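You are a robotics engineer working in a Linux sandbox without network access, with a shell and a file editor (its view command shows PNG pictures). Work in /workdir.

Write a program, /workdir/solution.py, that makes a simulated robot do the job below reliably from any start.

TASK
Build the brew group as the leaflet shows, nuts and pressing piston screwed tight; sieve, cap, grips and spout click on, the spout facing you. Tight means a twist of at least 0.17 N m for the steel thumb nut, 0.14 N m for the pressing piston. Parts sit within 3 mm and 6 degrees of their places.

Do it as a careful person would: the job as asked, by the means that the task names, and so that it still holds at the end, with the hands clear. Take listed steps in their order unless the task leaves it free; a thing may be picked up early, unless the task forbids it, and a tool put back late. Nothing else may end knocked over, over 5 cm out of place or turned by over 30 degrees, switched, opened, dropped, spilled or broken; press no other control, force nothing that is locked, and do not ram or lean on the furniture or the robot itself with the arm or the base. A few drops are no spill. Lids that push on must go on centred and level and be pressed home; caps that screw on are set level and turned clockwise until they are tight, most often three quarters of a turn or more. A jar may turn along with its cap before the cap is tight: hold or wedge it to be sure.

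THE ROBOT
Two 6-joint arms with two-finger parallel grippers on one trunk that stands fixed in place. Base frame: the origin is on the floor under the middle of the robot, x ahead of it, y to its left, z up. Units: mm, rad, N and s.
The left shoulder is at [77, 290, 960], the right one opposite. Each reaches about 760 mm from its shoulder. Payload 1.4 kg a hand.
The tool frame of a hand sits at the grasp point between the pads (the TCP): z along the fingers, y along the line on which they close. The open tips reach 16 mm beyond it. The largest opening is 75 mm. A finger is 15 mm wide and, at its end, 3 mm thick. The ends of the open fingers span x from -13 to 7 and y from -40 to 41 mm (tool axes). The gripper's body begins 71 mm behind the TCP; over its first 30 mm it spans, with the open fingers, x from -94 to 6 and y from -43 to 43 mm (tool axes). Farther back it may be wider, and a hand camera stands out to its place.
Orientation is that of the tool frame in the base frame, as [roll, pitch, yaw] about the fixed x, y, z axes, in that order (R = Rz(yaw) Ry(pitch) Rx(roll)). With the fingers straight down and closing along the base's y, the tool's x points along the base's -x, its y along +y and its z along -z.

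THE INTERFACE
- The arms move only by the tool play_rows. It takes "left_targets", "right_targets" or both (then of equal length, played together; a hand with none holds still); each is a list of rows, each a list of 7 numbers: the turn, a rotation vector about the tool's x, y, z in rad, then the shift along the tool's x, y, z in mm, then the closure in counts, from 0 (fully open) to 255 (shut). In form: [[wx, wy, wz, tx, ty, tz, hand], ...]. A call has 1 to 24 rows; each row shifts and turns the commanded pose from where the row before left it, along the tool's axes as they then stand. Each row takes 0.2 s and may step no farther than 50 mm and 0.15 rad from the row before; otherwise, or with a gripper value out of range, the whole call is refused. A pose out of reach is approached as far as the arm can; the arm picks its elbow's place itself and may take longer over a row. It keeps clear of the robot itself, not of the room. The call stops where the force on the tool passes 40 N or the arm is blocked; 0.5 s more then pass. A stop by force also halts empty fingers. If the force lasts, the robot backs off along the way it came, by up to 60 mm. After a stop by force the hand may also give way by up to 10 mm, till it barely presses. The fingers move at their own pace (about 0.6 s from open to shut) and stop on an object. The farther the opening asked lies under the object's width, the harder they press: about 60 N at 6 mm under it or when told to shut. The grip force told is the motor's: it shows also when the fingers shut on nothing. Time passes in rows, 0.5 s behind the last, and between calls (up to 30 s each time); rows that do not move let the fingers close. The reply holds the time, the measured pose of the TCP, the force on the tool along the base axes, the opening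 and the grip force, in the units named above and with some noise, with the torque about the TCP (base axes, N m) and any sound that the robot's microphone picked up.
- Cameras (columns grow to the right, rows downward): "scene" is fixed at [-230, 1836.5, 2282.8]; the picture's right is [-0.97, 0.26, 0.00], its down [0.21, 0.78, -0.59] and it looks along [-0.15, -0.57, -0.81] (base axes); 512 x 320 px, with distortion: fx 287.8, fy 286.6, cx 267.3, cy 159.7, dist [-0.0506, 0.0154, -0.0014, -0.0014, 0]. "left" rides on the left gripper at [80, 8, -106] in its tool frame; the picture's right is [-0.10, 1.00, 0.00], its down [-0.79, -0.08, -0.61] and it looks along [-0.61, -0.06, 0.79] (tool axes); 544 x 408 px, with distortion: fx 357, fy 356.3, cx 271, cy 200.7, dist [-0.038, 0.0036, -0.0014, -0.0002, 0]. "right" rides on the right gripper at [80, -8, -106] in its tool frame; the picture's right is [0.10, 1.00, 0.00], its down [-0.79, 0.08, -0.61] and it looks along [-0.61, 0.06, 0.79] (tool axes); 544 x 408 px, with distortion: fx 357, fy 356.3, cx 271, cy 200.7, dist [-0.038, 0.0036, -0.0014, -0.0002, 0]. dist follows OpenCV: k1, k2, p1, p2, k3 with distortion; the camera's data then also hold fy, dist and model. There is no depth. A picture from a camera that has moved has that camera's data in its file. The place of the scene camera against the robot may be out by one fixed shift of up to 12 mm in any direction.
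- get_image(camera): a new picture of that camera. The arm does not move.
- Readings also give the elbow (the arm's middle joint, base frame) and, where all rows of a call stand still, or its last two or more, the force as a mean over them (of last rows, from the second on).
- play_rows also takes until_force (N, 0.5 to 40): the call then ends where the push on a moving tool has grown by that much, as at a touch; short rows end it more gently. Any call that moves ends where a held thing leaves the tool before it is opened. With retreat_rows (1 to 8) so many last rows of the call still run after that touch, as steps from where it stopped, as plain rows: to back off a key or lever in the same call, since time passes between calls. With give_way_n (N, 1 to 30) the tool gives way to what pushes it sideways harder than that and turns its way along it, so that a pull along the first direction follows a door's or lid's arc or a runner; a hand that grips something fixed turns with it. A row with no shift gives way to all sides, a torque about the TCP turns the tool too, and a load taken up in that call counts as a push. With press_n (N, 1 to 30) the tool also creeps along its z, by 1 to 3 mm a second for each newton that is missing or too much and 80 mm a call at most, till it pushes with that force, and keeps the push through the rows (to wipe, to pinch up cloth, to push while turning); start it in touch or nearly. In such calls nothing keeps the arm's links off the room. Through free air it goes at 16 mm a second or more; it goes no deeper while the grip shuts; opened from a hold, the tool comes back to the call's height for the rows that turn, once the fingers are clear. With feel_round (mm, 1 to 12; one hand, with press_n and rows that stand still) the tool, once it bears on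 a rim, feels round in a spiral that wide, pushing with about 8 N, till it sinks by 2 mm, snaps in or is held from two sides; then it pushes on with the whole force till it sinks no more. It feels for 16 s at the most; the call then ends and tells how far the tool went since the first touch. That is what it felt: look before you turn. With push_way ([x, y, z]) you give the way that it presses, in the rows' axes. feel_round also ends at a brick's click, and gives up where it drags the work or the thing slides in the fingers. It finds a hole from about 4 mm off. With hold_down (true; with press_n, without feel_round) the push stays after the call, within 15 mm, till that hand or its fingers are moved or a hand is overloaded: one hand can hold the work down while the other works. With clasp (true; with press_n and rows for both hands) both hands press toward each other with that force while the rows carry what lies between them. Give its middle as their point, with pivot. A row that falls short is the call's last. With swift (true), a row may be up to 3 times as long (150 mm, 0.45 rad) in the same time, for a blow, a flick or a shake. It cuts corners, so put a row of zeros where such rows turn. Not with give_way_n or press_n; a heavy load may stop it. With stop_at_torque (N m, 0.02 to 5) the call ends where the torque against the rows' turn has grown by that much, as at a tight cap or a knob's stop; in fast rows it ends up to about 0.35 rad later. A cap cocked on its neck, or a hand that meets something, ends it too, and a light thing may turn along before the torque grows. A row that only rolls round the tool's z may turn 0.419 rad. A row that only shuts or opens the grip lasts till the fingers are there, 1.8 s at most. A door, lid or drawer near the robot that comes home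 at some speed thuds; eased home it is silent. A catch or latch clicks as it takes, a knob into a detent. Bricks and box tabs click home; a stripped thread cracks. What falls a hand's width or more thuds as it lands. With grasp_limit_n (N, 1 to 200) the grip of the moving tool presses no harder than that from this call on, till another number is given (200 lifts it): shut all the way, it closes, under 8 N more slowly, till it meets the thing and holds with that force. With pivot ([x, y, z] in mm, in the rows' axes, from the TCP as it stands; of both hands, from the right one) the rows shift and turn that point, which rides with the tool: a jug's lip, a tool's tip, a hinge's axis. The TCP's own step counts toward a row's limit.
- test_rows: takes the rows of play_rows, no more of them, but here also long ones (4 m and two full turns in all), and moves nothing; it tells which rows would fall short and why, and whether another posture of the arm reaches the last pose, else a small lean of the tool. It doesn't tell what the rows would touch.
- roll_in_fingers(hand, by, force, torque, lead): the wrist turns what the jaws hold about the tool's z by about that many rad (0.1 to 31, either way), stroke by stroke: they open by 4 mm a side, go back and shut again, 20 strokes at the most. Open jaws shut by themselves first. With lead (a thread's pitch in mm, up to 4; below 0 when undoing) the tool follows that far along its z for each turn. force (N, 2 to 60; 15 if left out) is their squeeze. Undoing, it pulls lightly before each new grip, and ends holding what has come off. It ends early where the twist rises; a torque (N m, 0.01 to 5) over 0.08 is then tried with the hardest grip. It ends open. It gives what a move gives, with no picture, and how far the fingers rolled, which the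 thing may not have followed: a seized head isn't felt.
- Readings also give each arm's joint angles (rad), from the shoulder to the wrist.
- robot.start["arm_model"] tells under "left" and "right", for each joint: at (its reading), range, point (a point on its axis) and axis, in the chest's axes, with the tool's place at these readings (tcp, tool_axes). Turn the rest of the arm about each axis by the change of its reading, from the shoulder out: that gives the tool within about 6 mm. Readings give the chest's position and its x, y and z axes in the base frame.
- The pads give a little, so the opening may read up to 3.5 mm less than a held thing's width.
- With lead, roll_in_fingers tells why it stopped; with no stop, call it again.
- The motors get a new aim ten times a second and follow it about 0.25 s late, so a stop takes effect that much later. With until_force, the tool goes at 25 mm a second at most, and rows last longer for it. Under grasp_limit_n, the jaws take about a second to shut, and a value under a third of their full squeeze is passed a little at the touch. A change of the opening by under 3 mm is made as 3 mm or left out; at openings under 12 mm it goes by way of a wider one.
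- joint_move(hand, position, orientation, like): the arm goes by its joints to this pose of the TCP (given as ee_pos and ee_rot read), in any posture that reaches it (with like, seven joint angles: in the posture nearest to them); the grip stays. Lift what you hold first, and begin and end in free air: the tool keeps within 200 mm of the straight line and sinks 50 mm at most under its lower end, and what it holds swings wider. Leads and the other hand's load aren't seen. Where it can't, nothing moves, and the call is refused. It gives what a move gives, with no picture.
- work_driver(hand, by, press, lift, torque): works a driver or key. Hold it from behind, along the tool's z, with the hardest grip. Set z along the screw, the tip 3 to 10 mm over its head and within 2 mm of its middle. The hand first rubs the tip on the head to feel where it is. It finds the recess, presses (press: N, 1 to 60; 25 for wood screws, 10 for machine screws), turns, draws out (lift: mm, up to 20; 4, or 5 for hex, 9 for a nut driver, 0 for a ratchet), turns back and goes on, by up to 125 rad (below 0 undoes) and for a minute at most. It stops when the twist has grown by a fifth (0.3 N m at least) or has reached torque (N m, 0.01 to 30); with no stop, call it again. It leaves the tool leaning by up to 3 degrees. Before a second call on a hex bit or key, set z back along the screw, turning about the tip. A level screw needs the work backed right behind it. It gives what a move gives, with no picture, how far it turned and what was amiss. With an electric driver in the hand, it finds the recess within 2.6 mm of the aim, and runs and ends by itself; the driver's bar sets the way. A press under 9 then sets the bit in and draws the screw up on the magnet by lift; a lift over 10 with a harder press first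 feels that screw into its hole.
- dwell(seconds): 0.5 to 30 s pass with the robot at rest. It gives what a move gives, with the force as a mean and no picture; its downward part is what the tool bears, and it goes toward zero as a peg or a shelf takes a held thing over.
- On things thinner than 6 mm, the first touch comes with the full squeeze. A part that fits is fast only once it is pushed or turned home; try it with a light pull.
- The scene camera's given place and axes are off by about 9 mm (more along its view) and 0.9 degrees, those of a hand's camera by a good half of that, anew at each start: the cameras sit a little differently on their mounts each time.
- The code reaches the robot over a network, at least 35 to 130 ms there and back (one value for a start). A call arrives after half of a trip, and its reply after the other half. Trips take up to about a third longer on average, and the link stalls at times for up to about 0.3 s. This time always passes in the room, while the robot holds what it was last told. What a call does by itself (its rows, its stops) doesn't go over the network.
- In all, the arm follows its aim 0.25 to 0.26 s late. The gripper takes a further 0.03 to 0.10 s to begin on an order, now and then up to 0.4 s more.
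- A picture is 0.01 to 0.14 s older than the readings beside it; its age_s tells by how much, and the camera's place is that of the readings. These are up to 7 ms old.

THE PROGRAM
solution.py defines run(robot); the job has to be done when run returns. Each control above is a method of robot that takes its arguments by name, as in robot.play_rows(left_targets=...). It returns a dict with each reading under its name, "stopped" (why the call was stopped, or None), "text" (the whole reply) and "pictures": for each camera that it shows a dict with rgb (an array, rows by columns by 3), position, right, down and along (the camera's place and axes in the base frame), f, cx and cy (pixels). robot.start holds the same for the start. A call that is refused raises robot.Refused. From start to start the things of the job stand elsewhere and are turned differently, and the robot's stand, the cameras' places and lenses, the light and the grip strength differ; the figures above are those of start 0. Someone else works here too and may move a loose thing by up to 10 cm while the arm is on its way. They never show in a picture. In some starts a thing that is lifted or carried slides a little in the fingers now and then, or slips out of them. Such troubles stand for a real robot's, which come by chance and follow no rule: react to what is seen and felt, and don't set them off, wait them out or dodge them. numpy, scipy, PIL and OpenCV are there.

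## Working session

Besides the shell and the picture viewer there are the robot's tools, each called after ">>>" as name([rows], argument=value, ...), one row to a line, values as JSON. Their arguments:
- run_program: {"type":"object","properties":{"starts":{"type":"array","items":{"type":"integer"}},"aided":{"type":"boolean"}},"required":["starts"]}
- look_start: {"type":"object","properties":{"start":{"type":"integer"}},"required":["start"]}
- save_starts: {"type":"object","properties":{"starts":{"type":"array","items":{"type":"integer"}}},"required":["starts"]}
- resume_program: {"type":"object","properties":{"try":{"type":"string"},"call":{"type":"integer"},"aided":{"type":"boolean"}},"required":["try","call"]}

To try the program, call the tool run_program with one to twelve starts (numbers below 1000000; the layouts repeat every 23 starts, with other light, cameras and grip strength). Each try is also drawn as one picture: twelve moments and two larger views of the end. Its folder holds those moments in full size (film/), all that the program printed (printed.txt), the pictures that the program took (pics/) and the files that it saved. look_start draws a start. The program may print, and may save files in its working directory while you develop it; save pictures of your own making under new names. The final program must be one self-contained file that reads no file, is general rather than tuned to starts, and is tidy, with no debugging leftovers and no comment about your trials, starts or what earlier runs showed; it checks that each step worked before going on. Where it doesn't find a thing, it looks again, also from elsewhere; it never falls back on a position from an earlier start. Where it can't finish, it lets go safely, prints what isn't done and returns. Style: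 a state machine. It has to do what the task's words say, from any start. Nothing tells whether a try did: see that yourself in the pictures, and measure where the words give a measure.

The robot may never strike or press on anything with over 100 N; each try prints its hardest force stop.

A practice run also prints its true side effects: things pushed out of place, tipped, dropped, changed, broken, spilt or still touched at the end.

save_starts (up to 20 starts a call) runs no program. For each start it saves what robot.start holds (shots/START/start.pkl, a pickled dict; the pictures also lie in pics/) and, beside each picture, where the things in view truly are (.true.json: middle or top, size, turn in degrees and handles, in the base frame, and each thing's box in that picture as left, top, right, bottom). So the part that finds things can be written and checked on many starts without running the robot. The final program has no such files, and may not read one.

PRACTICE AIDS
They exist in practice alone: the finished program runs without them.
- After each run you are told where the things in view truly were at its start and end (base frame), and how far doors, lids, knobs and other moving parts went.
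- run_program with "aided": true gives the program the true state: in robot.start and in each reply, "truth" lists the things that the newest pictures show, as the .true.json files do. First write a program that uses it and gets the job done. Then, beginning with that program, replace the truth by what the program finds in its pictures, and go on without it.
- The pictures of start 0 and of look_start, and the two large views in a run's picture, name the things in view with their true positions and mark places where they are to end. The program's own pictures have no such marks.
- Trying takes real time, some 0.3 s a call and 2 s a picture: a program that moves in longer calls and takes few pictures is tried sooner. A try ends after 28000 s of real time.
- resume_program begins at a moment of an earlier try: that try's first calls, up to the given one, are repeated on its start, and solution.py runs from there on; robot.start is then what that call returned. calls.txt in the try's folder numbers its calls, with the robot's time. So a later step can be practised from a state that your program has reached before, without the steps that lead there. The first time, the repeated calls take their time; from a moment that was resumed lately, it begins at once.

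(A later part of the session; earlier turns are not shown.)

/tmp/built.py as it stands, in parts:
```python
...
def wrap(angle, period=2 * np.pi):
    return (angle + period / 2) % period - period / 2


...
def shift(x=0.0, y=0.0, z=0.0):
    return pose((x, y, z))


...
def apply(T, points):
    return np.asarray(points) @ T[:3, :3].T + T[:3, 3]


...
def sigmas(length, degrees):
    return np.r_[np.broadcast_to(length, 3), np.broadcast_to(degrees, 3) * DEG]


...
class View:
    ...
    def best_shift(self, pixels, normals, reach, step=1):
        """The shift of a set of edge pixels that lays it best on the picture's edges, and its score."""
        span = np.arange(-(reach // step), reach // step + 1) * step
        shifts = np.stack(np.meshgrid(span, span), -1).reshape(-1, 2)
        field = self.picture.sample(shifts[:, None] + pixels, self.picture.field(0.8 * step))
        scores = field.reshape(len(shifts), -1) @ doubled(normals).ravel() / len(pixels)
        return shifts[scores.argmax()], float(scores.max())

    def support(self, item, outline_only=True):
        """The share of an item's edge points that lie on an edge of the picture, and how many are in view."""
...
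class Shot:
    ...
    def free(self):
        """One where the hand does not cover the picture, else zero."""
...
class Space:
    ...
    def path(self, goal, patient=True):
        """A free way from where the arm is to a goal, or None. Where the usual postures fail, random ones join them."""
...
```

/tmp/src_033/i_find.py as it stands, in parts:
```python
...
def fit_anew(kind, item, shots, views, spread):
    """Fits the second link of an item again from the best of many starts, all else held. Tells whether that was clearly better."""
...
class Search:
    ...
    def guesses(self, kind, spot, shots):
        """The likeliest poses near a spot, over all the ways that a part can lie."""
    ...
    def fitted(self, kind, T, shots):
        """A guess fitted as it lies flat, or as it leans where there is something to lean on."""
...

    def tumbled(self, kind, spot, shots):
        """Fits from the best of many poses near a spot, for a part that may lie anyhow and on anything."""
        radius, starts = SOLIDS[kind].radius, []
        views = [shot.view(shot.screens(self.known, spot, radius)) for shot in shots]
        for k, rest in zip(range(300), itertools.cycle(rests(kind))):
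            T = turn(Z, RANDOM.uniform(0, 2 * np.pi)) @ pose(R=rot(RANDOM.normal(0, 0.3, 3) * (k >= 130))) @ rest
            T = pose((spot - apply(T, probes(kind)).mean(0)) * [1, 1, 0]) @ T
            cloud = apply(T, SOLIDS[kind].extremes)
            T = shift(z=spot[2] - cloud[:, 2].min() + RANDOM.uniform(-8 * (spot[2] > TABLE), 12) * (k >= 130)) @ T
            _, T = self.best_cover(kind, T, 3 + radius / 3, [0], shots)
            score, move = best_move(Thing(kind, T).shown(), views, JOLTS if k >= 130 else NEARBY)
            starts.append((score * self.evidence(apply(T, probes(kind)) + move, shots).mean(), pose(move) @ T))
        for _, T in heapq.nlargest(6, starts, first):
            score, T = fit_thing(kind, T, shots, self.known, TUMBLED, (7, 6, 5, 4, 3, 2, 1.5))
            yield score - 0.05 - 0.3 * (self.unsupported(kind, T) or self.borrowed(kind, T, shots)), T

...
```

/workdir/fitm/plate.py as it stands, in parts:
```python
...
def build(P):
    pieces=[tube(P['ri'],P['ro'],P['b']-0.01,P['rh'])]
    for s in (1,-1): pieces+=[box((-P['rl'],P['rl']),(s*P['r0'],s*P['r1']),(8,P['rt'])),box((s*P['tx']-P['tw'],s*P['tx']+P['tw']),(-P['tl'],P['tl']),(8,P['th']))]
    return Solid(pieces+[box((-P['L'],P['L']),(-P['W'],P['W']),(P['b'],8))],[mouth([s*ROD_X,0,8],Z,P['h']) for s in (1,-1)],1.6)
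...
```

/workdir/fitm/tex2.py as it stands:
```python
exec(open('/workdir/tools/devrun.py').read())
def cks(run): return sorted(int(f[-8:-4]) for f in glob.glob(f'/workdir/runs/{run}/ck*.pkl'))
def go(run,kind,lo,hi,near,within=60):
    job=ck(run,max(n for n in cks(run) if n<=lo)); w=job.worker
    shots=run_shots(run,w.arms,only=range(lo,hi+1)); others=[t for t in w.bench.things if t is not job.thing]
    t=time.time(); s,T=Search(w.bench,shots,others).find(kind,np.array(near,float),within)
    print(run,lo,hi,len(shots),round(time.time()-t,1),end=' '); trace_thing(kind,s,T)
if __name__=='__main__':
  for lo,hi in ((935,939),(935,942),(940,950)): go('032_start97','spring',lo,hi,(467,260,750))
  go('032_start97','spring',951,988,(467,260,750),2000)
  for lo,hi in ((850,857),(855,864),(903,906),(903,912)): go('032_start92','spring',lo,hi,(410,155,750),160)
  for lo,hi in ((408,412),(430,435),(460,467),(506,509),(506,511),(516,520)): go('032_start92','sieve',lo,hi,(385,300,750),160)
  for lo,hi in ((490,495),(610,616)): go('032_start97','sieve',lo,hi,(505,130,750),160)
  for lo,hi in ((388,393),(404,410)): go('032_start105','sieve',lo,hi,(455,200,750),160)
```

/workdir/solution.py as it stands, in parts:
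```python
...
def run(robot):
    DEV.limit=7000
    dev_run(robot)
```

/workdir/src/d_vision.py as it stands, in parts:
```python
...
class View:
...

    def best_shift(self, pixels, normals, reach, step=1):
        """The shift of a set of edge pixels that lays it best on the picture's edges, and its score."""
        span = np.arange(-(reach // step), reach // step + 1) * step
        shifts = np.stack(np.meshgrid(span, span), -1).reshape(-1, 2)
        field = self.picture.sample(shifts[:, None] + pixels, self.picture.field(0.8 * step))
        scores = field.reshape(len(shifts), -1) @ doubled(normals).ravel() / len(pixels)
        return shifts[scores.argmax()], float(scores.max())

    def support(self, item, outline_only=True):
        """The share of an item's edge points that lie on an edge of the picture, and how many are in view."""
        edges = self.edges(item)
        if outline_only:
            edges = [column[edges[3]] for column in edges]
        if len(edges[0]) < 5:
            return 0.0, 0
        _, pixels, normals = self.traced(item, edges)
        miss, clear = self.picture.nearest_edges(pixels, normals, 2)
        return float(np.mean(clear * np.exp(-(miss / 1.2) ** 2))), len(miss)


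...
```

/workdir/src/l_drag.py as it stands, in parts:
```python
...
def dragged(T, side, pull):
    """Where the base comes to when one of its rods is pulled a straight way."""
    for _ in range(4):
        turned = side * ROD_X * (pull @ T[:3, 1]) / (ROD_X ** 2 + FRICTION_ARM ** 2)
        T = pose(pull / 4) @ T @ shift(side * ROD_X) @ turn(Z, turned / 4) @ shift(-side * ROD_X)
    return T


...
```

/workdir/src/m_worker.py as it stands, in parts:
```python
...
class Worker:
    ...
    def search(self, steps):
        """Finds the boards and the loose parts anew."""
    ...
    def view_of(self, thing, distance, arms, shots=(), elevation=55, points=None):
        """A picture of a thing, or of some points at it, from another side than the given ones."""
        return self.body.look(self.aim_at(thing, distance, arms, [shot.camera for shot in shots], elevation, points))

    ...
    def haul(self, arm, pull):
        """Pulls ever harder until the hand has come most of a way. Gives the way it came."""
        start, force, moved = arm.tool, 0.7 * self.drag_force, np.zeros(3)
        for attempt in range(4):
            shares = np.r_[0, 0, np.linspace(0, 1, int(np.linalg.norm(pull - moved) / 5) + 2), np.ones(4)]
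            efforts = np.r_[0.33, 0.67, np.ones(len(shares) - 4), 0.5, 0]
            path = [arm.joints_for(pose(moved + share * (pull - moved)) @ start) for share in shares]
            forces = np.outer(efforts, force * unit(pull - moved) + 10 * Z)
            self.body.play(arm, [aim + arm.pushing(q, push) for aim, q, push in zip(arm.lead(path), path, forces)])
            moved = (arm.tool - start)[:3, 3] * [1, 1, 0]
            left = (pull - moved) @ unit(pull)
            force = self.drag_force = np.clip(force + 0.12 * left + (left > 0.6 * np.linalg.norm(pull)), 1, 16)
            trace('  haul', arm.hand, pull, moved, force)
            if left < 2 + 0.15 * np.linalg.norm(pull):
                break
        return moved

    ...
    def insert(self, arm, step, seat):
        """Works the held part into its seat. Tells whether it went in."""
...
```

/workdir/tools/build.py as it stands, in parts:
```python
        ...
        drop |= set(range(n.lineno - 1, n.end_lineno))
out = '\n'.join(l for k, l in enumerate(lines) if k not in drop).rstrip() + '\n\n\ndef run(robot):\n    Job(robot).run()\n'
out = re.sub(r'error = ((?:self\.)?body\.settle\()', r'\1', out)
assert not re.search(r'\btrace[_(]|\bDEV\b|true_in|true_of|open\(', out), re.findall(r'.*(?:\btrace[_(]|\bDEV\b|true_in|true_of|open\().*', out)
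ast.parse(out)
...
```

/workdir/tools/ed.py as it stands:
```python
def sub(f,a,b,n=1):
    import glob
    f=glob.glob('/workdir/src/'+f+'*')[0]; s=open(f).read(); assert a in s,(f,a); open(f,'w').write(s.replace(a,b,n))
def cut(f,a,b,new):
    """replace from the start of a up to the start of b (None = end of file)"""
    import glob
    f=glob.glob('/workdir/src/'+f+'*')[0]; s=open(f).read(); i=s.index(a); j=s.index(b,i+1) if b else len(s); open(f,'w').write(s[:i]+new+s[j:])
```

```bash
cd /workdir; grep -n "def wrap" -A4 src/a_base.py; python3 - <<'E'
import ast,glob,re
# lines dropped by the build that also carry real statements
for f in sorted(glob.glob('/workdir/src/*.py')):
    if 'z_dev' in f: continue
    for k,l in enumerate(open(f)):
        if ';' in l and re.search(r'\btrace|DEV',l): print(f,k+1,l.strip()[:150])
        if len(l.rstrip())>140 and 'trace' not in l: print('LONG',f,k+1,l.rstrip())
E
cat src/f_arm.py | grep -v "^\s*trace" | sed -n 1,235p
```

```text
40:def wrap(angle, period=2 * np.pi):
41-    return (angle + period / 2) % period - period / 2
42-
43-
44-def rot(vector):
LONG /workdir/src/i_find.py 329                     fits = self.tumbled(kind, spot, shots) if thorough else [self.fitted(kind, T, shots) for T in self.guesses(kind, spot, shots)]
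/workdir/src/i_find.py 330 fits = list(fits); trace('     ', kind, spot, len(shots), [(round(s, 2), round(lean_of(kind, T) / DEG)) for s, T in fits], level=2)
LONG /workdir/src/l_drag.py 41     tools = np.array([hand_pose(apply(start, (side * ROD_X, 0, z)), heading * DEG, pitch * DEG) @ shift(3, 0, -5) for z, heading, pitch in options])
LONG /workdir/src/m_worker.py 240         if free and fit_anew(free.kind, items[free], shots, views, SLID if holder else sigmas((2, 2, 6), 11 if free.kind == "piston ring" else 7)):
LONG /workdir/src/m_worker.py 430                 side = self.view_of(thing, 185 + thing.solid.radius / 2, [other], [own, *earlier], 25, apply(thing.T, np.r_[foot, foot - 7 * Z]))
LONG /workdir/src/m_worker.py 520         choices = np.array([[hand_pose(spot, yaw_of(spout.T) + heading * DEG + turned, pitch * DEG) @ shift(z=-TIP) for turned in (0, angle)]
/workdir/src/m_worker.py 586 if DEV.peek: self.misfit(thing, [body.look(arm)]); trace(true_of(thing.kind, thing.middle))
# ---------------------------------------------------------------- one arm: where it truly is, and how to command it

STIFFNESS = np.array([80, 80, 80, 10, 10, 10]) * 1000.0  # N mm for each rad
FRICTION = np.array([5, 9, 7.5, 9, 9.2, 10.5]) / 1000  # how far a moving joint trails its command without a load
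BACKLASH = np.array([3.1, 1.5, 0.2, 0.35, 1.6, 0.8]) / 1000
FLEX = np.array([0, 0.3, 0.7, 11.0, 15.0, 0]) / 1e6  # bend that the motors do not see, rad for each N mm
# An arm's errors: six joint offsets, the shift of its foot and the tilt of its foot.
ERROR_MEAN = np.array([0, 0.022, 0, 0, 0, 0, 0, 0, 1.2, 0, -0.017])
ERROR_SPREAD = np.array([0.01, 0.012, 0.015, 0.06, 0.03, 0.05, 4, 4, 5, 0.005, 0.01])
HAND_SET = shift(z=-0.7) @ turn(Y, -0.0042)  # how the hand truly sits on the wrist
MID_REACH, FULL_REACH = np.array([0, 0.8, 1.3, 1.04, 0, 0]), np.array([0, 1.45, 0.42, 0.8, 0, 0])
STEADY_ELBOW, STRAIGHT_ELBOW = 0.58, 0.46


def weight_torques(hand, q):
    T, places, axes = joint_frames(hand, q)
    points = np.array([places[1:3].mean(0), places[2:4].mean(0), places[3], places[4], apply(T, [-40, 0, -100])])
    borne = np.array([[14], [10], [4.5], [4], [7]]) * np.tri(5, 6, 1)
    return (borne * (np.cross(points[:, None] - places, -Z) * axes).sum(2)).sum(0)


def weight_bend(hand, q):
    """How much more than in mid-reach the arm's own weight bends its joints."""
    return FLEX * (weight_torques(hand, q) - [0, 9500, 5500, 400, 0, 0])


def foot(hand, errors):
    """Where an arm's foot stands, given that the arm was set up to read true in mid-reach."""
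    tilt = pose(R=rot([*errors[9:11], 0]))
    read, true = forward(hand, [MID_REACH, MID_REACH + errors[:6]])[:, :3, 3]
    return pose(read - apply(tilt, true) + errors[6:9]) @ tilt


class Arm:
    def __init__(self, hand, reading):
        self.hand, self.mount, self.tint = hand, nominal_mount(hand), np.zeros(2)
        self.q = read_joints(hand, reading)
        self.aim, self.slack, self.bias = self.q.copy(), np.zeros(6), np.zeros(6)
        self.width, self.closure = reading[hand + "_gripper_width"], 0
        self.held, self.in_hand = None, np.eye(4)
        self.calibrate(ERROR_MEAN)

    def calibrate(self, errors):
        self.errors, self.foot = errors, foot(self.hand, errors)
        self.stretched = self.rough_joints(forward(self.hand, FULL_REACH))[2]  # what the elbow reads at the true end of the reach

    def leeway(self, q, elbow=STEADY_ELBOW):
        """How far the nearest joint is from the end of its range, where the elbow is to stay bent so much."""
        in_range = np.minimum(q - JOINT_RANGE[0], JOINT_RANGE[1] - q).min(-1)
        return np.minimum(in_range, q[..., 2] - max(elbow, self.stretched - 0.05))

    def resistance(self, q):
        """How far the joints droop under their command, and how far they trail it as they move."""
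        sag = weight_torques(self.hand, q) / STIFFNESS
        return 0.028 * sag + (self.pushing(q, -WEIGHT.get(self.held.kind, 0.1) * Z) if self.held else 0), FRICTION + 0.1 * abs(sag)

    @property
    def at_ease(self):
        """The aim that keeps the arm where it is, with no force."""
        return self.q - self.resistance(self.q)[0]

    def note(self, reading, aims):
        """Takes in a reading after the joints were sent along the aims."""
        q, moved = self.q, self.q + self.slack
        for aim in aims:
            droop, friction = self.resistance(aim)
            q = q.clip(aim + droop - friction, aim + droop + friction)
            moved = moved.clip(q - BACKLASH, q + BACKLASH)
            self.aim, self.slack = aim, moved - q
        self.q, self.width = read_joints(self.hand, reading), reading[self.hand + "_gripper_width"]

    @property
    def bent(self):
        """The joint angles with their play and bend."""
        return self.q + self.slack + weight_bend(self.hand, self.q)

    @property
    def tool(self):
        return self.true_pose(self.bent)

    def true_pose(self, bent):
        return self.foot @ forward(self.hand, bent + self.errors[:6]) @ HAND_SET

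    def pose_at(self, q):
        return self.true_pose(q + weight_bend(self.hand, q))

    def rough_joints(self, T):
        return inverse(self.hand, inv(self.foot) @ T @ inv(HAND_SET)) - self.errors[:6]

    def joints_for(self, T):
        q = self.rough_joints(T)
        return q - weight_bend(self.hand, q)

    def lead(self, path):
        """Aims that lie far enough ahead of a path for the joints to follow it against their friction and play."""
        aims, q, side = [], self.q + self.slack, ((self.aim - self.at_ease) / FRICTION).clip(-1, 1) / 2
        for target in path:
            moves, (droop, friction) = abs(target - q) > 0.0003, self.resistance(target)
            side, q = np.where(moves, np.sign(target - q), side), np.where(moves, target, q)
            aims.append(target + side * (friction + BACKLASH) - droop)
        return aims

    def driving(self, joints, steps):
        """Aims that take some joints through steps from where they are, while friction holds the others."""
        aims = np.tile(self.at_ease, (len(steps), 1))
        aims[:, joints] = np.array(self.lead(self.q + self.slack + steps))[:, joints]
        return aims

    def trimming(self, steps):
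        """Aims that bring the joints a small step further, always from the same side."""
        swings = np.outer([2.2, 2.2, -0.8, -0.8], self.resistance(self.q)[1])
        return self.at_ease + steps + self.slack - BACKLASH + self.bias + swings

    def pushing(self, q, force, point=None):
        """What to add to an aim so that the tool pushes with a force at a point."""
        J = jacobian(self.hand, q)
        torque = np.zeros(3) if point is None else np.cross(point - self.pose_at(q)[:3, 3], force)
        return J.T @ np.r_[force, torque] / STIFFNESS

    def rows(self, aims, closures):
        poses = forward(self.hand, np.array([self.aim, *aims]))
        return [[*step[3:], *step[:3], closure] for step, closure in zip(offset(poses[:-1], poses[1:]).tolist(), closures)]

    def shapes(self, width=None):
        """The gripper's solids with their poses in the tool frame."""
        half = (self.width if width is None else width) / 2
        return [(FINGERS[self.hand, s], shift(y=s * half)) for s in (1, -1)] + [(PALM, np.eye(4)), (CAMERA_ARM, np.eye(4))]

    def balls(self, q):
        """Centres and radii of balls that cover the upper arm, the forearm, the wrist and the hand."""
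        T, places, _ = joint_frames(self.hand, q + self.errors[:6])
        centres = np.r_[np.linspace(places[1], places[2], 5), np.linspace(places[2], places[3], 7)[1:], places[4:5],
                        apply(T, HAND_BALLS[:, :3])]
        return apply(self.foot, centres), np.r_[np.full(5, 60.0), np.full(5, 45.0), 55, 62, HAND_BALLS[:, 3]]

    def berth(self, q):
        """Centres and radii of the balls round the forearm and the hand that the robot keeps apart by itself."""
        T, places, _ = joint_frames(self.hand, q)
        return np.r_[np.linspace(*places[2:4], 6), apply(T, [(-38, 0, -134), (-19, 0, -92)])], np.r_[np.full(6, 72.0), 104, 94]


class Levers:
    """How three joints steer a point of the tool: some drive it along an axis, the others trim it sideways."""

    def __init__(self, arm, point, axis):
        J = jacobian(arm.hand, arm.q + arm.errors[:6])
        self.J = J = J[:3] + np.cross(J[3:].T, arm.tool[:3, :3] @ point).T

        def worth(joints):
            return abs(unit(J[:, joints[0]]) @ axis * np.linalg.det(unit(J[:, joints].T))) * (0.6 if 2 in joints else 1)

        drive, *trims = max([1, 3, 4], [1, 2, 4], [3, 1, 4], [2, 1, 4], key=worth)
        self.drives, self.trims = ([drive], trims) if axis[2] > 0.5 else ([3, 4], [1])
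        self.rate = self.steps(axis, self.drives)
        self.rate /= axis @ J @ self.rate

    def steps(self, way, joints=None):
        """The turns of the joints that best move the point along a way."""
        steps, joints = np.zeros(6), joints or self.drives + self.trims
        steps[joints] = np.linalg.pinv(self.J[:, joints]) @ way
        return steps

    def aside(self, way):
        """How far the driving joints alone would miss the end of a way."""
        return np.linalg.norm(way - self.J @ self.steps(way, self.drives))


def closure_for(width):
    return int(round(255 * (1 - np.clip(width, 0, WIDEST) / WIDEST)))


def stepped(hand, waypoints, length=40.0, angle=0.13):
    """The straight joint path through the waypoints, cut into steps no longer than given; the first is left out."""
    path = []
    for a, b in zip(waypoints, waypoints[1:]):
        poses = forward(hand, np.linspace(a, b, 9))
        far = np.linalg.norm(np.diff(poses[:, :3, 3], axis=0), axis=1).max() / length
        wide = np.linalg.norm(rotvec(poses[:-1, :3, :3].transpose(0, 2, 1) @ poses[1:, :3, :3]), axis=1).max() / angle
        path += list(np.linspace(a, b, int(8 * max(far, wide)) + 2)[1:])
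    return path


class Body:
    """The robot's two arms, and the calls that move them."""

    def __init__(self, robot):
        self.robot, self.reading = robot, robot.start
        self.arms = {hand: Arm(hand, robot.start) for hand in HANDS}
        self.snapped = False

    def other(self, arm):
        return self.arms[OTHER[arm.hand]]

    def rest(self, arm):
        """Makes the arm's command its present pose."""
        aim = arm.at_ease.clip(*JOINT_RANGE)
        T = forward(arm.hand, aim)
        with contextlib.suppress(self.robot.Refused):
            self.reading = self.robot.joint_move(hand=arm.hand, position=T[:3, 3].tolist(),
                                                 orientation=Rotation.from_matrix(T[:3, :3]).as_euler("xyz").tolist())
        arm.note(self.reading, [aim])

    def take_in(self, arm, reading, aims):
        self.reading = reading
        for sound in re.findall(r"\b(snap|click|pop)\b", reading["text"]):
            self.snapped = sound != "pop"
        arm.note(reading, aims)
        self.other(arm).note(reading, [])

    def play(self, arm, orders, width=None, **options):
        """Sends aims for the joints and widths for the fingers to an arm, in turn. Tells whether all were carried out."""
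        pace, rows, done = 3 if options.get("swift") else 1, [], True
        for order in orders if width is None else [width, *orders]:
            path = [rows[-1][0] if rows else arm.aim]
            if np.ndim(order):
                path = stepped(arm.hand, path + [order.clip(*JOINT_RANGE)], 49 * pace, 0.147 * pace)
            else:
                arm.closure = closure_for(order)
            rows += [(aim, arm.closure) for aim in path]
        while rows and done:
            (aims, closures), rows = zip(*rows[:24]), rows[24:]
            self.take_in(arm, self.robot.play_rows(**{arm.hand + "_targets": arm.rows(aims, closures)}, **options), aims)
            done = not self.reading["stopped"] and "out of reach" not in self.reading["text"]
        if not done:
            self.rest(arm)
        if arm.held and arm.width < 2.5:
            lost, arm.held = arm.held, None
            lost.T = arm.tool @ arm.in_hand
            lost.T = shift(z=BOARD_TOP - lost.cloud[:, 2].min()) @ lost.T
            raise Trouble("the %s slipped from the fingers" % lost.kind)
        return done

    def follow(self, arm, waypoints, length=40.0, width=None):
        """Moves along straight joint paths and eases into the last waypoint."""
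        path = stepped(arm.hand, [arm.q + arm.slack, *waypoints], length, 0.125)
```

```bash
cd /workdir; python3 - <<'E'
import sys; sys.path.insert(0,'tools')
from ed import *
cut('a_','def wrap(','def rot(','')
cut('d_','    def best_shift(','    def support(','')
s=open('src/i_find.py').read(); import re; open('src/i_find.py','w').write(re.sub(r'\btrial\b','twin',s))
sub('i_','''                    fits = self.tumbled(kind, spot, shots) if thorough else [self.fitted(kind, T, shots) for T in self.guesses(kind, spot, shots)]
''','''                    fits = (self.tumbled if thorough else self.at_rest)(kind, spot, shots)
''')
sub('i_','''    def tumbled(self, kind''','''    def at_rest(self, kind, spot, shots):
        return [self.fitted(kind, T, shots) for T in self.guesses(kind, spot, shots)]

    def tumbled(self, kind''')
sub('l_drag','@ shift(3, 0, -5) for z, heading, pitch in options])','@ shift(3, 0, -5)\n                      for z, heading, pitch in options])')
sub('m_','''        if free and fit_anew(free.kind, items[free], shots, views, SLID if holder else sigmas((2, 2, 6), 11 if free.kind == "piston ring" else 7)):
            fit(views, (3, 2, 1.5), 300)
''','''        if free:
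            astray = SLID if holder else sigmas((2, 2, 6), 11 if free.kind == "piston ring" else 7)
            if fit_anew(free.kind, items[free], shots, views, astray):
                fit(views, (3, 2, 1.5), 300)
''')
sub('m_','''                side = self.view_of(thing, 185 + thing.solid.radius / 2, [other], [own, *earlier], 25, apply(thing.T, np.r_[foot, foot - 7 * Z]))
''','''                gap = apply(thing.T, np.r_[foot, foot - 7 * Z])
                side = self.view_of(thing, 185 + thing.solid.radius / 2, [other], [own, *earlier], 25, gap)
''')
sub('m_','''@ shift(z=-TIP) for turned in (0, angle)]
''','''@ shift(z=-TIP)
                             for turned in (0, angle)]
''')
sub('m_','''        for attempt in range(4):
            shares =''','''        for _ in range(4):
            shares =''')
s=open('tools/build.py').read(); open('tools/build.py','w').write(s.replace("def run(robot):\\n","def run(robot):\\n    cv2.setNumThreads(1)\\n"))
E
python3 tools/build.py && python3 -c "
import importlib.util,time; t=time.time()
s=importlib.util.spec_from_file_location('s','/workdir/solution.py'); m=importlib.util.module_from_spec(s); s.loader.exec_module(m); print('imports in',round(time.time()-t,1))"; tail -4 solution.py; grep -n "#" solution.py | grep -v -- "-----" | sed 's/.*#/#/' | cut -c1-130; (python3 fitm/tex2.py | tail -3) & python3 fitm/mock.py 030_start23 2>&1 | tail -2; wait; cp -r src /tmp/src_034; cp solution.py /tmp/solution_034.py
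```

```text
3152 lines
imports in 0.9

def run(robot):
    cv2.setNumThreads(1)
    Job(robot).run()
# z, back x, front x, inner y, outer y; y counts from the face of the tip
# Each stands on its origin as it does in the brew group; the label and the spout face -y.
# the moves that have failed to pick it up where it lies
# how far the hand comes straight down on a part, and lifts it
# how far each finger opens to let go at a seat
# Joints: yaw, shoulder, elbow, wrist pitch, wrist lean and roll, counted alike for both arms.
# N mm for each rad
# how far a moving joint trails its command without a load
# bend that the motors do not see, rad for each N mm
# An arm's errors: six joint offsets, the shift of its foot and the tilt of its foot.
# how the hand truly sits on the wrist
# what the elbow reads at the true end of the reach
# weights of the terms in colour_terms
# the likeness from which a match counts
# its flank mirrors what lies round it
# how far the gripper's body stays over the bench as it lets a part go
# how far the fingertips may reach into the floor, and the hand into things: the arm yields
# how much larger than it is the gripper's body counts
# where the fingers may close on a part: point, direction, width, how far the tips reach past, and a cost
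# the cost of a pose from which a part cannot go straight to its seat
# room for the first quarter turn
# the mean lever of the friction under the base
# how much wider than the part the fingers are as they swing back
# how high over its seat the fingertips stay
# x, y, z, heading, pitch, lean
# board, x, y, elevation
# -- moving
# -- looking
# it may be another part, so those are found first
# -- the base
# -- taking and putting down
# the fingers feel for the ring's peg, or else for the floor
# -- fitting
# it had to make way
# it goes on as far as the finger in it lets it, and drops from there
# -- screwing
# the joints' friction is in the reading
# how often a state may be entered for one step
 680 == finish  cpu 64 pics 127 t 974
The brew group is built.
032_start97 610 616 2 0.2    0   found sieve 0.44 [504.0, 55.0, 743.0] yaw -5 lean 180 no truth
032_start105 388 393 3 1.9    0   found sieve 0.54 [410.0, 233.0, 762.0] yaw 11 lean 40 no truth
032_start105 404 410 2 0.8    0   found sieve 0.45 [509.0, 175.0, 743.0] yaw 0 lean 0 no truth
```

>>> run_program(starts=[49,51,52,99,54,103,58,60,88,43])

```text
start 49: the program ran to its end; ended at 2394 s after 1059 calls; force stops 0; side effects: none; picture: runs/034_start49/film.png
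truly, at the start (base frame, mm): brew group base middle [511.0, 91.0, 810.0], turned -168.0 degrees; ejector piston middle [334.0, 336.0, 762.0], turned 108.0 degrees; locking pin middle [513.0, 503.0, 755.0], turned 63.0 degrees; piston ring middle [386.0, 405.0, 758.0], turned -90.0 degrees; brew cylinder middle [495.0, 274.0, 770.0], turned -95.0 degrees; long spring middle [476.0, 400.0, 777.0], turned -90.0 degrees; side frame middle [581.0, 395.0, 801.0], turned -90.0 degrees; long spring middle [476.0, 460.0, 777.0], turned -90.0 degrees; side frame middle [581.0, 305.0, 801.0], turned -90.0 degrees; head plate middle [609.0, -97.0, 761.0], turned -31.0 degrees; valve plunger middle [384.0, -181.0, 763.0], turned -20.0 degrees; coffee sieve middle [386.0, 475.0, 758.0], turned -90.0 degrees; steel thumb nut middle [471.0, -66.0, 755.0], turned -19.0 degrees; steel thumb nut middle [501.0, -125.0, 755.0], turned -89.0 degrees; pressing piston middle [534.0, -266.0, 778.0], turned -128.0 degrees; valve cap middle [385.0, -233.0, 760.0], turned -75.0 degrees
truly, at the end (base frame, mm): brew group base middle [374.0, 94.0, 810.0], turned -87.0 degrees; locking pin middle [361.0, 87.0, 768.0], turned -87.0 degrees; brew cylinder middle [374.0, 94.0, 804.0], turned -87.0 degrees; side frame middle [371.0, 149.0, 809.0], turned -87.0 degrees; side frame middle [377.0, 38.0, 809.0], turned -87.0 degrees; head plate middle [374.0, 93.0, 869.0], turned 93.0 degrees; steel thumb nut middle [372.0, 134.0, 875.0], turned 7.0 degrees; steel thumb nut middle [376.0, 54.0, 875.0], turned -62.0 degrees; pressing piston middle [374.0, 93.0, 875.0], turned -27.0 degrees; valve cap middle [374.0, 93.0, 917.0], turned -28.0 degrees; coffee spout middle [362.0, 93.0, 929.0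], turned -89.0 degrees; release grip middle [370.0, 160.0, 875.0], turned 91.0 degrees; release grip middle [377.0, 26.0, 875.0], turned -88.0 degrees; brew group parts board middle [491.0, 374.0, 755.0], turned -90.0 degrees; brew group fittings board middle [492.0, -166.0, 748.0], turned -89.0 degrees; panel dial middle [629.0, 570.0, 756.0], turned -90.0 degrees
Trouble: no free way for the right arm.
The brew group is built.

start 51: the program ran to its end; ended at 2254 s after 1027 calls; force stops 0; side effects: none; picture: runs/034_start51/film.png
truly, at the start (base frame, mm): brew group base middle [521.0, 151.0, 810.0], turned 50.0 degrees; ejector piston middle [357.0, 306.0, 770.0], turned -29.0 degrees; locking pin middle [319.0, 390.0, 755.0], turned -22.0 degrees; piston ring middle [336.0, 455.0, 758.0], turned -90.0 degrees; brew cylinder middle [426.0, 355.0, 770.0], turned -90.0 degrees; long spring middle [426.0, 450.0, 777.0], turned -90.0 degrees; side frame middle [531.0, 445.0, 801.0], turned -90.0 degrees; long spring middle [426.0, 510.0, 777.0], turned -90.0 degrees; side frame middle [531.0, 355.0, 801.0], turned -90.0 degrees; head plate middle [541.0, -90.0, 763.0], turned -90.0 degrees; valve plunger middle [360.0, -64.0, 763.0], turned 105.0 degrees; steel thumb nut middle [436.0, -22.0, 755.0], turned -70.0 degrees; steel thumb nut middle [456.0, -117.0, 755.0], turned -108.0 degrees; pressing piston middle [422.0, -231.0, 778.0], turned 161.0 degrees; valve cap middle [267.0, -75.0, 750.0], turned -167.0 degrees; coffee spout middle [308.0, -179.0, 757.0], turned 64.0 degrees
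truly, at the end (base frame, mm): brew group base middle [372.0, 140.0, 810.0], turned -89.0 degrees; brew cylinder middle [372.0, 140.0, 804.0], turned 91.0 degrees; long spring middle [372.0, 100.0, 831.0], turned -128.0 degrees; side frame middle [371.0, 196.0, 809.0], turned -89.0 degrees; long spring middle [371.0, 179.0, 831.0], turned -112.0 degrees; side frame middle [373.0, 83.0, 809.0], turned -89.0 degrees; head plate middle [372.0, 140.0, 869.0], turned -89.0 degrees; coffee sieve middle [372.0, 140.0, 800.0], turned 121.0 degrees; steel thumb nut middle [371.0, 180.0, 875.0], turned -77.0 degrees; steel thumb nut middle [373.0, 100.0, 875.0], turned -82.0 degrees; pressing piston middle [372.0, 140.0, 875.0], turned -63.0 degrees; valve cap middle [372.0, 140.0, 917.0], turned -141.0 degrees; coffee spout middle [360.0, 140.0, 929.0], turned -89.0 degrees; release grip middle [373.0, 73.0, 875.0], turned 91.0 degrees; release grip middle [371.0, 207.0, 875.0], turned -88.0 degrees; brew group parts board middle [441.0, 426.0, 755.0], turned -90.0 degrees
The brew group is built.

start 52: the program ran to its end; ended at 2307 s after 980 calls; force stops 0; side effects: none; picture: runs/034_start52/film.png
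truly, at the start (base frame, mm): brew group base middle [590.0, 129.0, 810.0], turned 165.0 degrees; ejector piston middle [371.0, 357.0, 770.0], turned 175.0 degrees; locking pin middle [518.0, 552.0, 755.0], turned 107.0 degrees; piston ring middle [358.0, 448.0, 758.0], turned -84.0 degrees; brew cylinder middle [468.0, 345.0, 770.0], turned -27.0 degrees; long spring middle [448.0, 452.0, 777.0], turned -84.0 degrees; side frame middle [553.0, 459.0, 801.0], turned -84.0 degrees; long spring middle [442.0, 512.0, 777.0], turned -84.0 degrees; side frame middle [562.0, 369.0, 801.0], turned -84.0 degrees; head plate middle [592.0, -90.0, 763.0], turned -89.0 degrees; valve plunger middle [382.0, -193.0, 763.0], turned 89.0 degrees; coffee sieve middle [351.0, 518.0, 758.0], turned -84.0 degrees; steel thumb nut middle [479.0, -36.0, 755.0], turned -5.0 degrees; steel thumb nut middle [502.0, -87.0, 755.0], turned -89.0 degrees; pressing piston middle [488.0, -226.0, 778.0], turned 109.0 degrees; valve cap middle [422.0, -190.0, 760.0], turned 144.0 degrees
truly, at the end (base frame, mm): brew group base middle [370.0, 141.0, 810.0], turned -87.0 degrees; locking pin middle [357.0, 134.0, 768.0], turned -85.0 degrees; brew cylinder middle [369.0, 141.0, 804.0], turned -87.0 degrees; long spring middle [371.0, 101.0, 831.0], turned -157.0 degrees; side frame middle [367.0, 196.0, 809.0], turned -88.0 degrees; long spring middle [367.0, 181.0, 831.0], turned -110.0 degrees; side frame middle [372.0, 84.0, 809.0], turned -87.0 degrees; head plate middle [369.0, 141.0, 869.0], turned -87.0 degrees; coffee sieve middle [369.0, 140.0, 800.0], turned 141.0 degrees; steel thumb nut middle [368.0, 181.0, 875.0], turned -50.0 degrees; steel thumb nut middle [371.0, 101.0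, 875.0], turned -52.0 degrees; pressing piston middle [369.0, 141.0, 875.0], turned -175.0 degrees; valve cap middle [369.0, 141.0, 917.0], turned 62.0 degrees; coffee spout middle [357.0, 140.0, 929.0], turned -88.0 degrees; release grip middle [372.0, 74.0, 875.0], turned 93.0 degrees; release grip middle [366.0, 208.0, 875.0], turned 92.0 degrees
The brew group is built.

start 99: the program ran to its end; ended at 787 s after 325 calls; force stops 0; side effects: bg piston on the floor; picture: runs/034_start99/film.png
truly, at the start (base frame, mm): brew group base middle [507.0, 104.0, 810.0], turned 5.0 degrees; ejector piston middle [338.0, 268.0, 762.0], turned -123.0 degrees; locking pin middle [670.0, 256.0, 747.0], turned -164.0 degrees; piston ring middle [386.0, 405.0, 758.0], turned -90.0 degrees; brew cylinder middle [476.0, 305.0, 770.0], turned -90.0 degrees; long spring middle [476.0, 400.0, 777.0], turned -90.0 degrees; side frame middle [581.0, 395.0, 801.0], turned -90.0 degrees; long spring middle [476.0, 460.0, 777.0], turned -90.0 degrees; side frame middle [581.0, 305.0, 801.0], turned -90.0 degrees; head plate middle [591.0, -140.0, 763.0], turned -90.0 degrees; valve plunger middle [358.0, -105.0, 763.0], turned 58.0 degrees; coffee sieve middle [386.0, 475.0, 758.0], turned -90.0 degrees; steel thumb nut middle [532.0, -53.0, 755.0], turned 42.0 degrees; steel thumb nut middle [524.0, -153.0, 755.0], turned 31.0 degrees; pressing piston middle [501.0, -210.0, 778.0], turned -90.0 degrees; valve cap middle [442.0, -196.0, 760.0], turned 136.0 degrees
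truly, at the end (base frame, mm): brew group base middle [459.0, 75.0, 810.0], turned -79.0 degrees; locking pin middle [670.0, 256.0, 747.0], turned -164.0 degrees; piston ring middle [386.0, 405.0, 758.0], turned -90.0 degrees; brew cylinder middle [476.0, 305.0, 770.0], turned -90.0 degrees; side frame middle [581.0, 395.0, 801.0], turned -90.0 degrees; side frame middle [581.0, 305.0, 801.0], turned -90.0 degrees; head plate middle [591.0, -140.0, 763.0], turned -90.0 degrees; valve plunger middle [358.0, -105.0, 763.0], turned 58.0 degrees; steel thumb nut middle [524.0, -153.0, 755.0], turned 31.0 degrees; pressing piston middle [501.0, -210.0, 778.0], turned -90.0 degrees; valve cap middle [442.0, -196.0, 760.0], turned 136.0 degrees; coffee spout middle [647.0, -165.0, 749.0], turned 165.0 degrees; release grip middle [550.0, -285.0, 755.0], turned 162.0 degrees; release grip middle [315.0, 325.0, 747.0], turned -180.0 degrees; brew group parts board middle [491.0, 375.0, 755.0], turned -90.0 degrees; brew group fittings board middle [491.0, -175.0, 748.0], turned -90.0 degrees
Trouble: no free way for the right arm.
The ejector piston is not fitted.
The locking pin is not fitted.
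The piston ring is not fitted.
The sieve is not fitted.
The cylinder is not fitted.
The spring is not fitted.
The spring is not fitted.
The side frame is not fitted.
The side frame is not fitted.
The head plate is not fitted.
The thumb nut is not fitted.
The thumb nut is not fitted.
The pressing piston is not fitted.
The plunger is not fitted.
The cap is not fitted.
The spout is not fitted.
The grip is not fitted.
The grip is not fitted.

start 54: the program ran to its end; ended at 2335 s after 1014 calls; force stops 0; side effects: none; picture: runs/034_start54/film.png
truly, at the start (base frame, mm): brew group base middle [557.0, 31.0, 810.0], turned -94.0 degrees; ejector piston middle [369.0, 239.0, 770.0], turned 165.0 degrees; locking pin middle [611.0, 178.0, 747.0], turned 93.0 degrees; piston ring middle [386.0, 355.0, 758.0], turned -90.0 degrees; brew cylinder middle [510.0, 279.0, 770.0], turned -84.0 degrees; long spring middle [476.0, 350.0, 777.0], turned -90.0 degrees; side frame middle [581.0, 345.0, 801.0], turned -90.0 degrees; long spring middle [476.0, 410.0, 777.0], turned -90.0 degrees; side frame middle [581.0, 255.0, 801.0], turned -90.0 degrees; head plate middle [634.0, -164.0, 759.0], turned -67.0 degrees; valve plunger middle [608.0, -268.0, 763.0], turned 114.0 degrees; coffee sieve middle [386.0, 425.0, 758.0], turned -90.0 degrees; steel thumb nut middle [510.0, -146.0, 755.0], turned 81.0 degrees; steel thumb nut middle [501.0, -185.0, 755.0], turned -90.0 degrees; pressing piston middle [465.0, -327.0, 778.0], turned 115.0 degrees; valve cap middle [390.0, -325.0, 760.0], turned 149.0 degrees
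truly, at the end (base frame, mm): brew group base middle [375.0, 31.0, 810.0], turned -91.0 degrees; locking pin middle [362.0, 25.0, 768.0], turned 1.0 degrees; brew cylinder middle [375.0, 31.0, 804.0], turned 90.0 degrees; long spring middle [374.0, -9.0, 831.0], turned -148.0 degrees; side frame middle [376.0, 86.0, 809.0], turned -91.0 degrees; long spring middle [375.0, 71.0, 831.0], turned -158.0 degrees; side frame middle [374.0, -26.0, 809.0], turned -91.0 degrees; head plate middle [375.0, 30.0, 869.0], turned -91.0 degrees; coffee sieve middle [375.0, 30.0, 800.0], turned 123.0 degrees; steel thumb nut middle [375.0, 71.0, 875.0], turned 88.0 degrees; steel thumb nut middle [375.0, -9.0, 875.0], turned -46.0 degrees; pressing piston middle [375.0, 30.0, 875.0], turned -146.0 degrees; valve cap middle [375.0, 30.0, 917.0], turned -125.0 degrees; coffee spout middle [363.0, 30.0, 929.0], turned -91.0 degrees; release grip middle [374.0, -37.0, 875.0], turned -90.0 degrees; release grip middle [376.0, 97.0, 875.0], turned 90.0 degrees
The brew group is built.

start 103: the program ran to its end; ended at 2420 s after 1106 calls; force stops 0; side effects: none; picture: runs/034_start103/film.png
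truly, at the start (base frame, mm): brew group base middle [543.0, 93.0, 810.0], turned 167.0 degrees; ejector piston middle [442.0, 243.0, 770.0], turned 165.0 degrees; locking pin middle [411.0, 322.0, 755.0], turned 120.0 degrees; piston ring middle [416.0, 395.0, 758.0], turned -86.0 degrees; brew cylinder middle [513.0, 302.0, 770.0], turned -86.0 degrees; long spring middle [501.0, 457.0, 777.0], turned -86.0 degrees; side frame middle [618.0, 310.0, 801.0], turned -86.0 degrees; head plate middle [698.0, -184.0, 755.0], turned 78.0 degrees; valve plunger middle [475.0, -45.0, 763.0], turned -44.0 degrees; coffee sieve middle [410.0, 465.0, 758.0], turned -86.0 degrees; steel thumb nut middle [606.0, -147.0, 755.0], turned -141.0 degrees; steel thumb nut middle [503.0, -133.0, 755.0], turned -127.0 degrees; pressing piston middle [559.0, -281.0, 778.0], turned -44.0 degrees; valve cap middle [447.0, -276.0, 760.0], turned 88.0 degrees; release grip middle [408.0, -38.0, 754.0], turned 27.0 degrees; brew group parts board middle [523.0, 373.0, 755.0], turned -86.0 degrees
truly, at the end (base frame, mm): brew group base middle [385.0, 84.0, 810.0], turned -89.0 degrees; locking pin middle [371.0, 78.0, 768.0], turned 92.0 degrees; brew cylinder middle [385.0, 83.0, 804.0], turned -89.0 degrees; long spring middle [385.0, 44.0, 831.0], turned -135.0 degrees; side frame middle [384.0, 140.0, 809.0], turned -89.0 degrees; side frame middle [385.0, 28.0, 809.0], turned -89.0 degrees; head plate middle [384.0, 84.0, 869.0], turned 91.0 degrees; coffee sieve middle [385.0, 84.0, 800.0], turned 137.0 degrees; steel thumb nut middle [385.0, 44.0, 875.0], turned -106.0 degrees; steel thumb nut middle [384.0, 124.0, 875.0], turned -93.0 degrees; pressing piston middle [384.0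, 84.0, 875.0], turned 43.0 degrees; valve cap middle [384.0, 84.0, 917.0], turned 133.0 degrees; coffee spout middle [372.0, 84.0, 929.0], turned -88.0 degrees; release grip middle [383.0, 151.0, 875.0], turned 91.0 degrees; release grip middle [385.0, 17.0, 875.0], turned -90.0 degrees; brew group parts board middle [523.0, 373.0, 755.0], turned -86.0 degrees
Trouble: the locking pin slipped from the fingers.
The brew group is built.

start 58: the program ran to its end; ended at 2386 s after 1072 calls; force stops 0; side effects: none; picture: runs/034_start58/film.png
truly, at the start (base frame, mm): brew group base middle [486.0, -39.0, 810.0], turned -2.0 degrees; ejector piston middle [349.0, 44.0, 762.0], turned -129.0 degrees; locking pin middle [328.0, 263.0, 748.0], turned 71.0 degrees; piston ring middle [396.0, 271.0, 758.0], turned -91.0 degrees; brew cylinder middle [491.0, 150.0, 770.0], turned -152.0 degrees; side frame middle [591.0, 257.0, 801.0], turned -91.0 degrees; long spring middle [487.0, 324.0, 777.0], turned -91.0 degrees; side frame middle [590.0, 167.0, 801.0], turned -91.0 degrees; head plate middle [591.0, -290.0, 763.0], turned -90.0 degrees; valve plunger middle [736.0, -328.0, 755.0], turned 169.0 degrees; coffee sieve middle [398.0, 341.0, 758.0], turned -91.0 degrees; steel thumb nut middle [480.0, -200.0, 755.0], turned -121.0 degrees; steel thumb nut middle [521.0, -244.0, 755.0], turned 178.0 degrees; pressing piston middle [518.0, -364.0, 778.0], turned -9.0 degrees; valve cap middle [410.0, -439.0, 760.0], turned 41.0 degrees; coffee spout middle [448.0, -267.0, 757.0], turned 5.0 degrees
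truly, at the end (base frame, mm): brew group base middle [373.0, -25.0, 810.0], turned -90.0 degrees; locking pin middle [359.0, -32.0, 768.0], turned -89.0 degrees; brew cylinder middle [372.0, -26.0, 804.0], turned 90.0 degrees; long spring middle [372.0, -66.0, 831.0], turned -126.0 degrees; side frame middle [372.0, 30.0, 809.0], turned -90.0 degrees; side frame middle [373.0, -82.0, 809.0], turned -90.0 degrees; head plate middle [372.0, -25.0, 869.0], turned -89.0 degrees; coffee sieve middle [373.0, -25.0, 800.0], turned 135.0 degrees; steel thumb nut middle [372.0, 15.0, 875.0], turned -72.0 degrees; steel thumb nut middle [373.0, -65.0, 875.0], turned -145.0 degrees; pressing piston middle [372.0, -25.0, 875.0], turned 64.0 degrees; valve cap middle [372.0, -25.0, 917.0], turned 59.0 degrees; coffee spout middle [360.0, -25.0, 929.0], turned -90.0 degrees; release grip middle [371.0, 42.0, 875.0], turned -89.0 degrees; release grip middle [373.0, -92.0, 875.0], turned 90.0 degrees; brew group fittings board middle [491.0, -325.0, 748.0], turned -90.0 degrees
Trouble: the plunger slipped from the fingers.
The brew group is built.

start 60: the program ran to its end; ended at 1976 s after 902 calls; force stops 0; side effects: none; picture: runs/034_start60/film.png
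truly, at the start (base frame, mm): brew group base middle [556.0, 34.0, 810.0], turned -173.0 degrees; ejector piston middle [475.0, 414.0, 770.0], turned -153.0 degrees; locking pin middle [393.0, 250.0, 755.0], turned -91.0 degrees; piston ring middle [385.0, 315.0, 758.0], turned -91.0 degrees; brew cylinder middle [473.0, 213.0, 770.0], turned -91.0 degrees; long spring middle [474.0, 308.0, 777.0], turned -91.0 degrees; side frame middle [579.0, 301.0, 801.0], turned -91.0 degrees; long spring middle [476.0, 368.0, 777.0], turned -91.0 degrees; side frame middle [578.0, 211.0, 801.0], turned -91.0 degrees; head plate middle [615.0, -291.0, 760.0], turned -71.0 degrees; valve plunger middle [390.0, -165.0, 763.0], turned 52.0 degrees; coffee sieve middle [386.0, 385.0, 758.0], turned -91.0 degrees; steel thumb nut middle [473.0, -193.0, 755.0], turned 33.0 degrees; steel thumb nut middle [522.0, -218.0, 755.0], turned -165.0 degrees; pressing piston middle [474.0, -329.0, 778.0], turned 81.0 degrees; valve cap middle [445.0, -391.0, 760.0], turned -102.0 degrees
truly, at the end (base frame, mm): brew group base middle [372.0, 2.0, 810.0], turned -90.0 degrees; locking pin middle [359.0, -4.0, 768.0], turned -90.0 degrees; brew cylinder middle [371.0, 2.0, 804.0], turned -90.0 degrees; side frame middle [373.0, 58.0, 809.0], turned -90.0 degrees; side frame middle [371.0, -54.0, 809.0], turned -91.0 degrees; head plate middle [371.0, 3.0, 869.0], turned -90.0 degrees; steel thumb nut middle [372.0, 42.0, 875.0], turned 84.0 degrees; pressing piston middle [371.0, 3.0, 875.0], turned -177.0 degrees; valve cap middle [371.0, 3.0, 917.0], turned -24.0 degrees; coffee spout middle [359.0, 3.0, 929.0], turned -90.0 degrees; release grip middle [371.0, -64.0, 875.0], turned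 91.0 degrees; release grip middle [372.0, 70.0, 875.0], turned 90.0 degrees; brew group parts board middle [489.0, 282.0, 755.0], turned -91.0 degrees; brew group fittings board middle [499.0, -262.0, 748.0], turned -93.0 degrees; panel dial rack middle [621.0, 505.0, 749.0], turned -90.0 degrees
The brew group is built.

start 88: the program ran to its end; ended at 2012 s after 917 calls; force stops 0; side effects: none; picture: runs/034_start88/film.png
truly, at the start (base frame, mm): brew group base middle [571.0, 4.0, 810.0], turned 2.0 degrees; ejector piston middle [397.0, 257.0, 770.0], turned -63.0 degrees; piston ring middle [421.0, 317.0, 758.0], turned -92.0 degrees; brew cylinder middle [511.0, 168.0, 770.0], turned -32.0 degrees; side frame middle [616.0, 301.0, 801.0], turned -92.0 degrees; long spring middle [513.0, 369.0, 777.0], turned -92.0 degrees; side frame middle [613.0, 211.0, 801.0], turned -92.0 degrees; head plate middle [686.0, -280.0, 760.0], turned 21.0 degrees; valve plunger middle [449.0, -375.0, 763.0], turned -48.0 degrees; coffee sieve middle [423.0, 387.0, 758.0], turned -92.0 degrees; pressing piston middle [543.0, -345.0, 778.0], turned -121.0 degrees; valve cap middle [376.0, -294.0, 752.0], turned 112.0 degrees; release grip middle [481.0, -143.0, 755.0], turned -21.0 degrees; brew group parts board middle [525.0, 284.0, 755.0], turned -92.0 degrees; brew group fittings board middle [541.0, -271.0, 748.0], turned -89.0 degrees; trim ring middle [631.0, 470.0, 758.0], turned -90.0 degrees
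truly, at the end (base frame, mm): brew group base middle [386.0, 1.0, 810.0], turned -90.0 degrees; locking pin middle [373.0, -5.0, 768.0], turned -88.0 degrees; brew cylinder middle [387.0, 1.0, 804.0], turned -90.0 degrees; side frame middle [386.0, 57.0, 809.0], turned -89.0 degrees; side frame middle [386.0, -55.0, 809.0], turned -90.0 degrees; head plate middle [386.0, 2.0, 869.0], turned 91.0 degrees; steel thumb nut middle [386.0, 41.0, 875.0], turned -41.0 degrees; pressing piston middle [386.0, 2.0, 875.0], turned -25.0 degrees; valve cap middle [386.0, 2.0, 917.0], turned -115.0 degrees; coffee spout middle [374.0, 1.0, 929.0], turned -87.0 degrees; release grip middle [385.0, 69.0, 875.0], turned 90.0 degrees; release grip middle [387.0, -65.0, 875.0], turned -87.0 degrees; brew group parts board middle [526.0, 287.0, 755.0], turned -92.0 degrees; brew group fittings board middle [541.0, -271.0, 748.0], turned -89.0 degrees
The brew group is built.

start 43: the program ran to its end; ended at 2626 s after 1153 calls; force stops 0; side effects: none; picture: runs/034_start43/film.png
truly, at the start (base frame, mm): brew group base middle [542.0, 116.0, 810.0], turned -32.0 degrees; ejector piston middle [513.0, 497.0, 770.0], turned -39.0 degrees; locking pin middle [351.0, 342.0, 755.0], turned 89.0 degrees; piston ring middle [381.0, 407.0, 758.0], turned -87.0 degrees; brew cylinder middle [485.0, 328.0, 770.0], turned -117.0 degrees; long spring middle [471.0, 408.0, 777.0], turned -87.0 degrees; side frame middle [576.0, 409.0, 801.0], turned -87.0 degrees; long spring middle [467.0, 468.0, 777.0], turned -87.0 degrees; side frame middle [581.0, 319.0, 801.0], turned -87.0 degrees; valve plunger middle [413.0, -159.0, 763.0], turned -48.0 degrees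; coffee sieve middle [377.0, 477.0, 758.0], turned -87.0 degrees; steel thumb nut middle [497.0, -127.0, 755.0], turned -72.0 degrees; steel thumb nut middle [467.0, -46.0, 755.0], turned 74.0 degrees; release grip middle [379.0, -174.0, 755.0], turned -174.0 degrees; release grip middle [401.0, -277.0, 755.0], turned -119.0 degrees; brew group parts board middle [487.0, 384.0, 755.0], turned -87.0 degrees
truly, at the end (base frame, mm): brew group base middle [374.0, 89.0, 810.0], turned -91.0 degrees; locking pin middle [360.0, 84.0, 768.0], turned -91.0 degrees; brew cylinder middle [374.0, 90.0, 804.0], turned 89.0 degrees; long spring middle [373.0, 50.0, 831.0], turned 91.0 degrees; side frame middle [375.0, 145.0, 809.0], turned -91.0 degrees; long spring middle [375.0, 130.0, 831.0], turned 156.0 degrees; side frame middle [372.0, 33.0, 809.0], turned -91.0 degrees; head plate middle [373.0, 89.0, 869.0], turned 89.0 degrees; coffee sieve middle [374.0, 89.0, 800.0], turned 126.0 degrees; steel thumb nut middle [373.0, 49.0, 875.0], turned -43.0 degrees; steel thumb nut middle [375.0, 129.0, 875.0], turned 120.0 degrees; pressing piston middle [373.0, 89.0, 875.0], turned -11.0 degrees; valve cap middle [373.0, 89.0, 917.0], turned -34.0 degrees; coffee spout middle [361.0, 90.0, 929.0], turned -92.0 degrees; release grip middle [375.0, 156.0, 875.0], turned 89.0 degrees; release grip middle [372.0, 22.0, 875.0], turned -92.0 degrees
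Trouble: the spring slipped from the fingers.
Trouble: the spout slipped from the fingers.
Trouble: the grip sits too far askew in the fingers.
The brew group is built.
```

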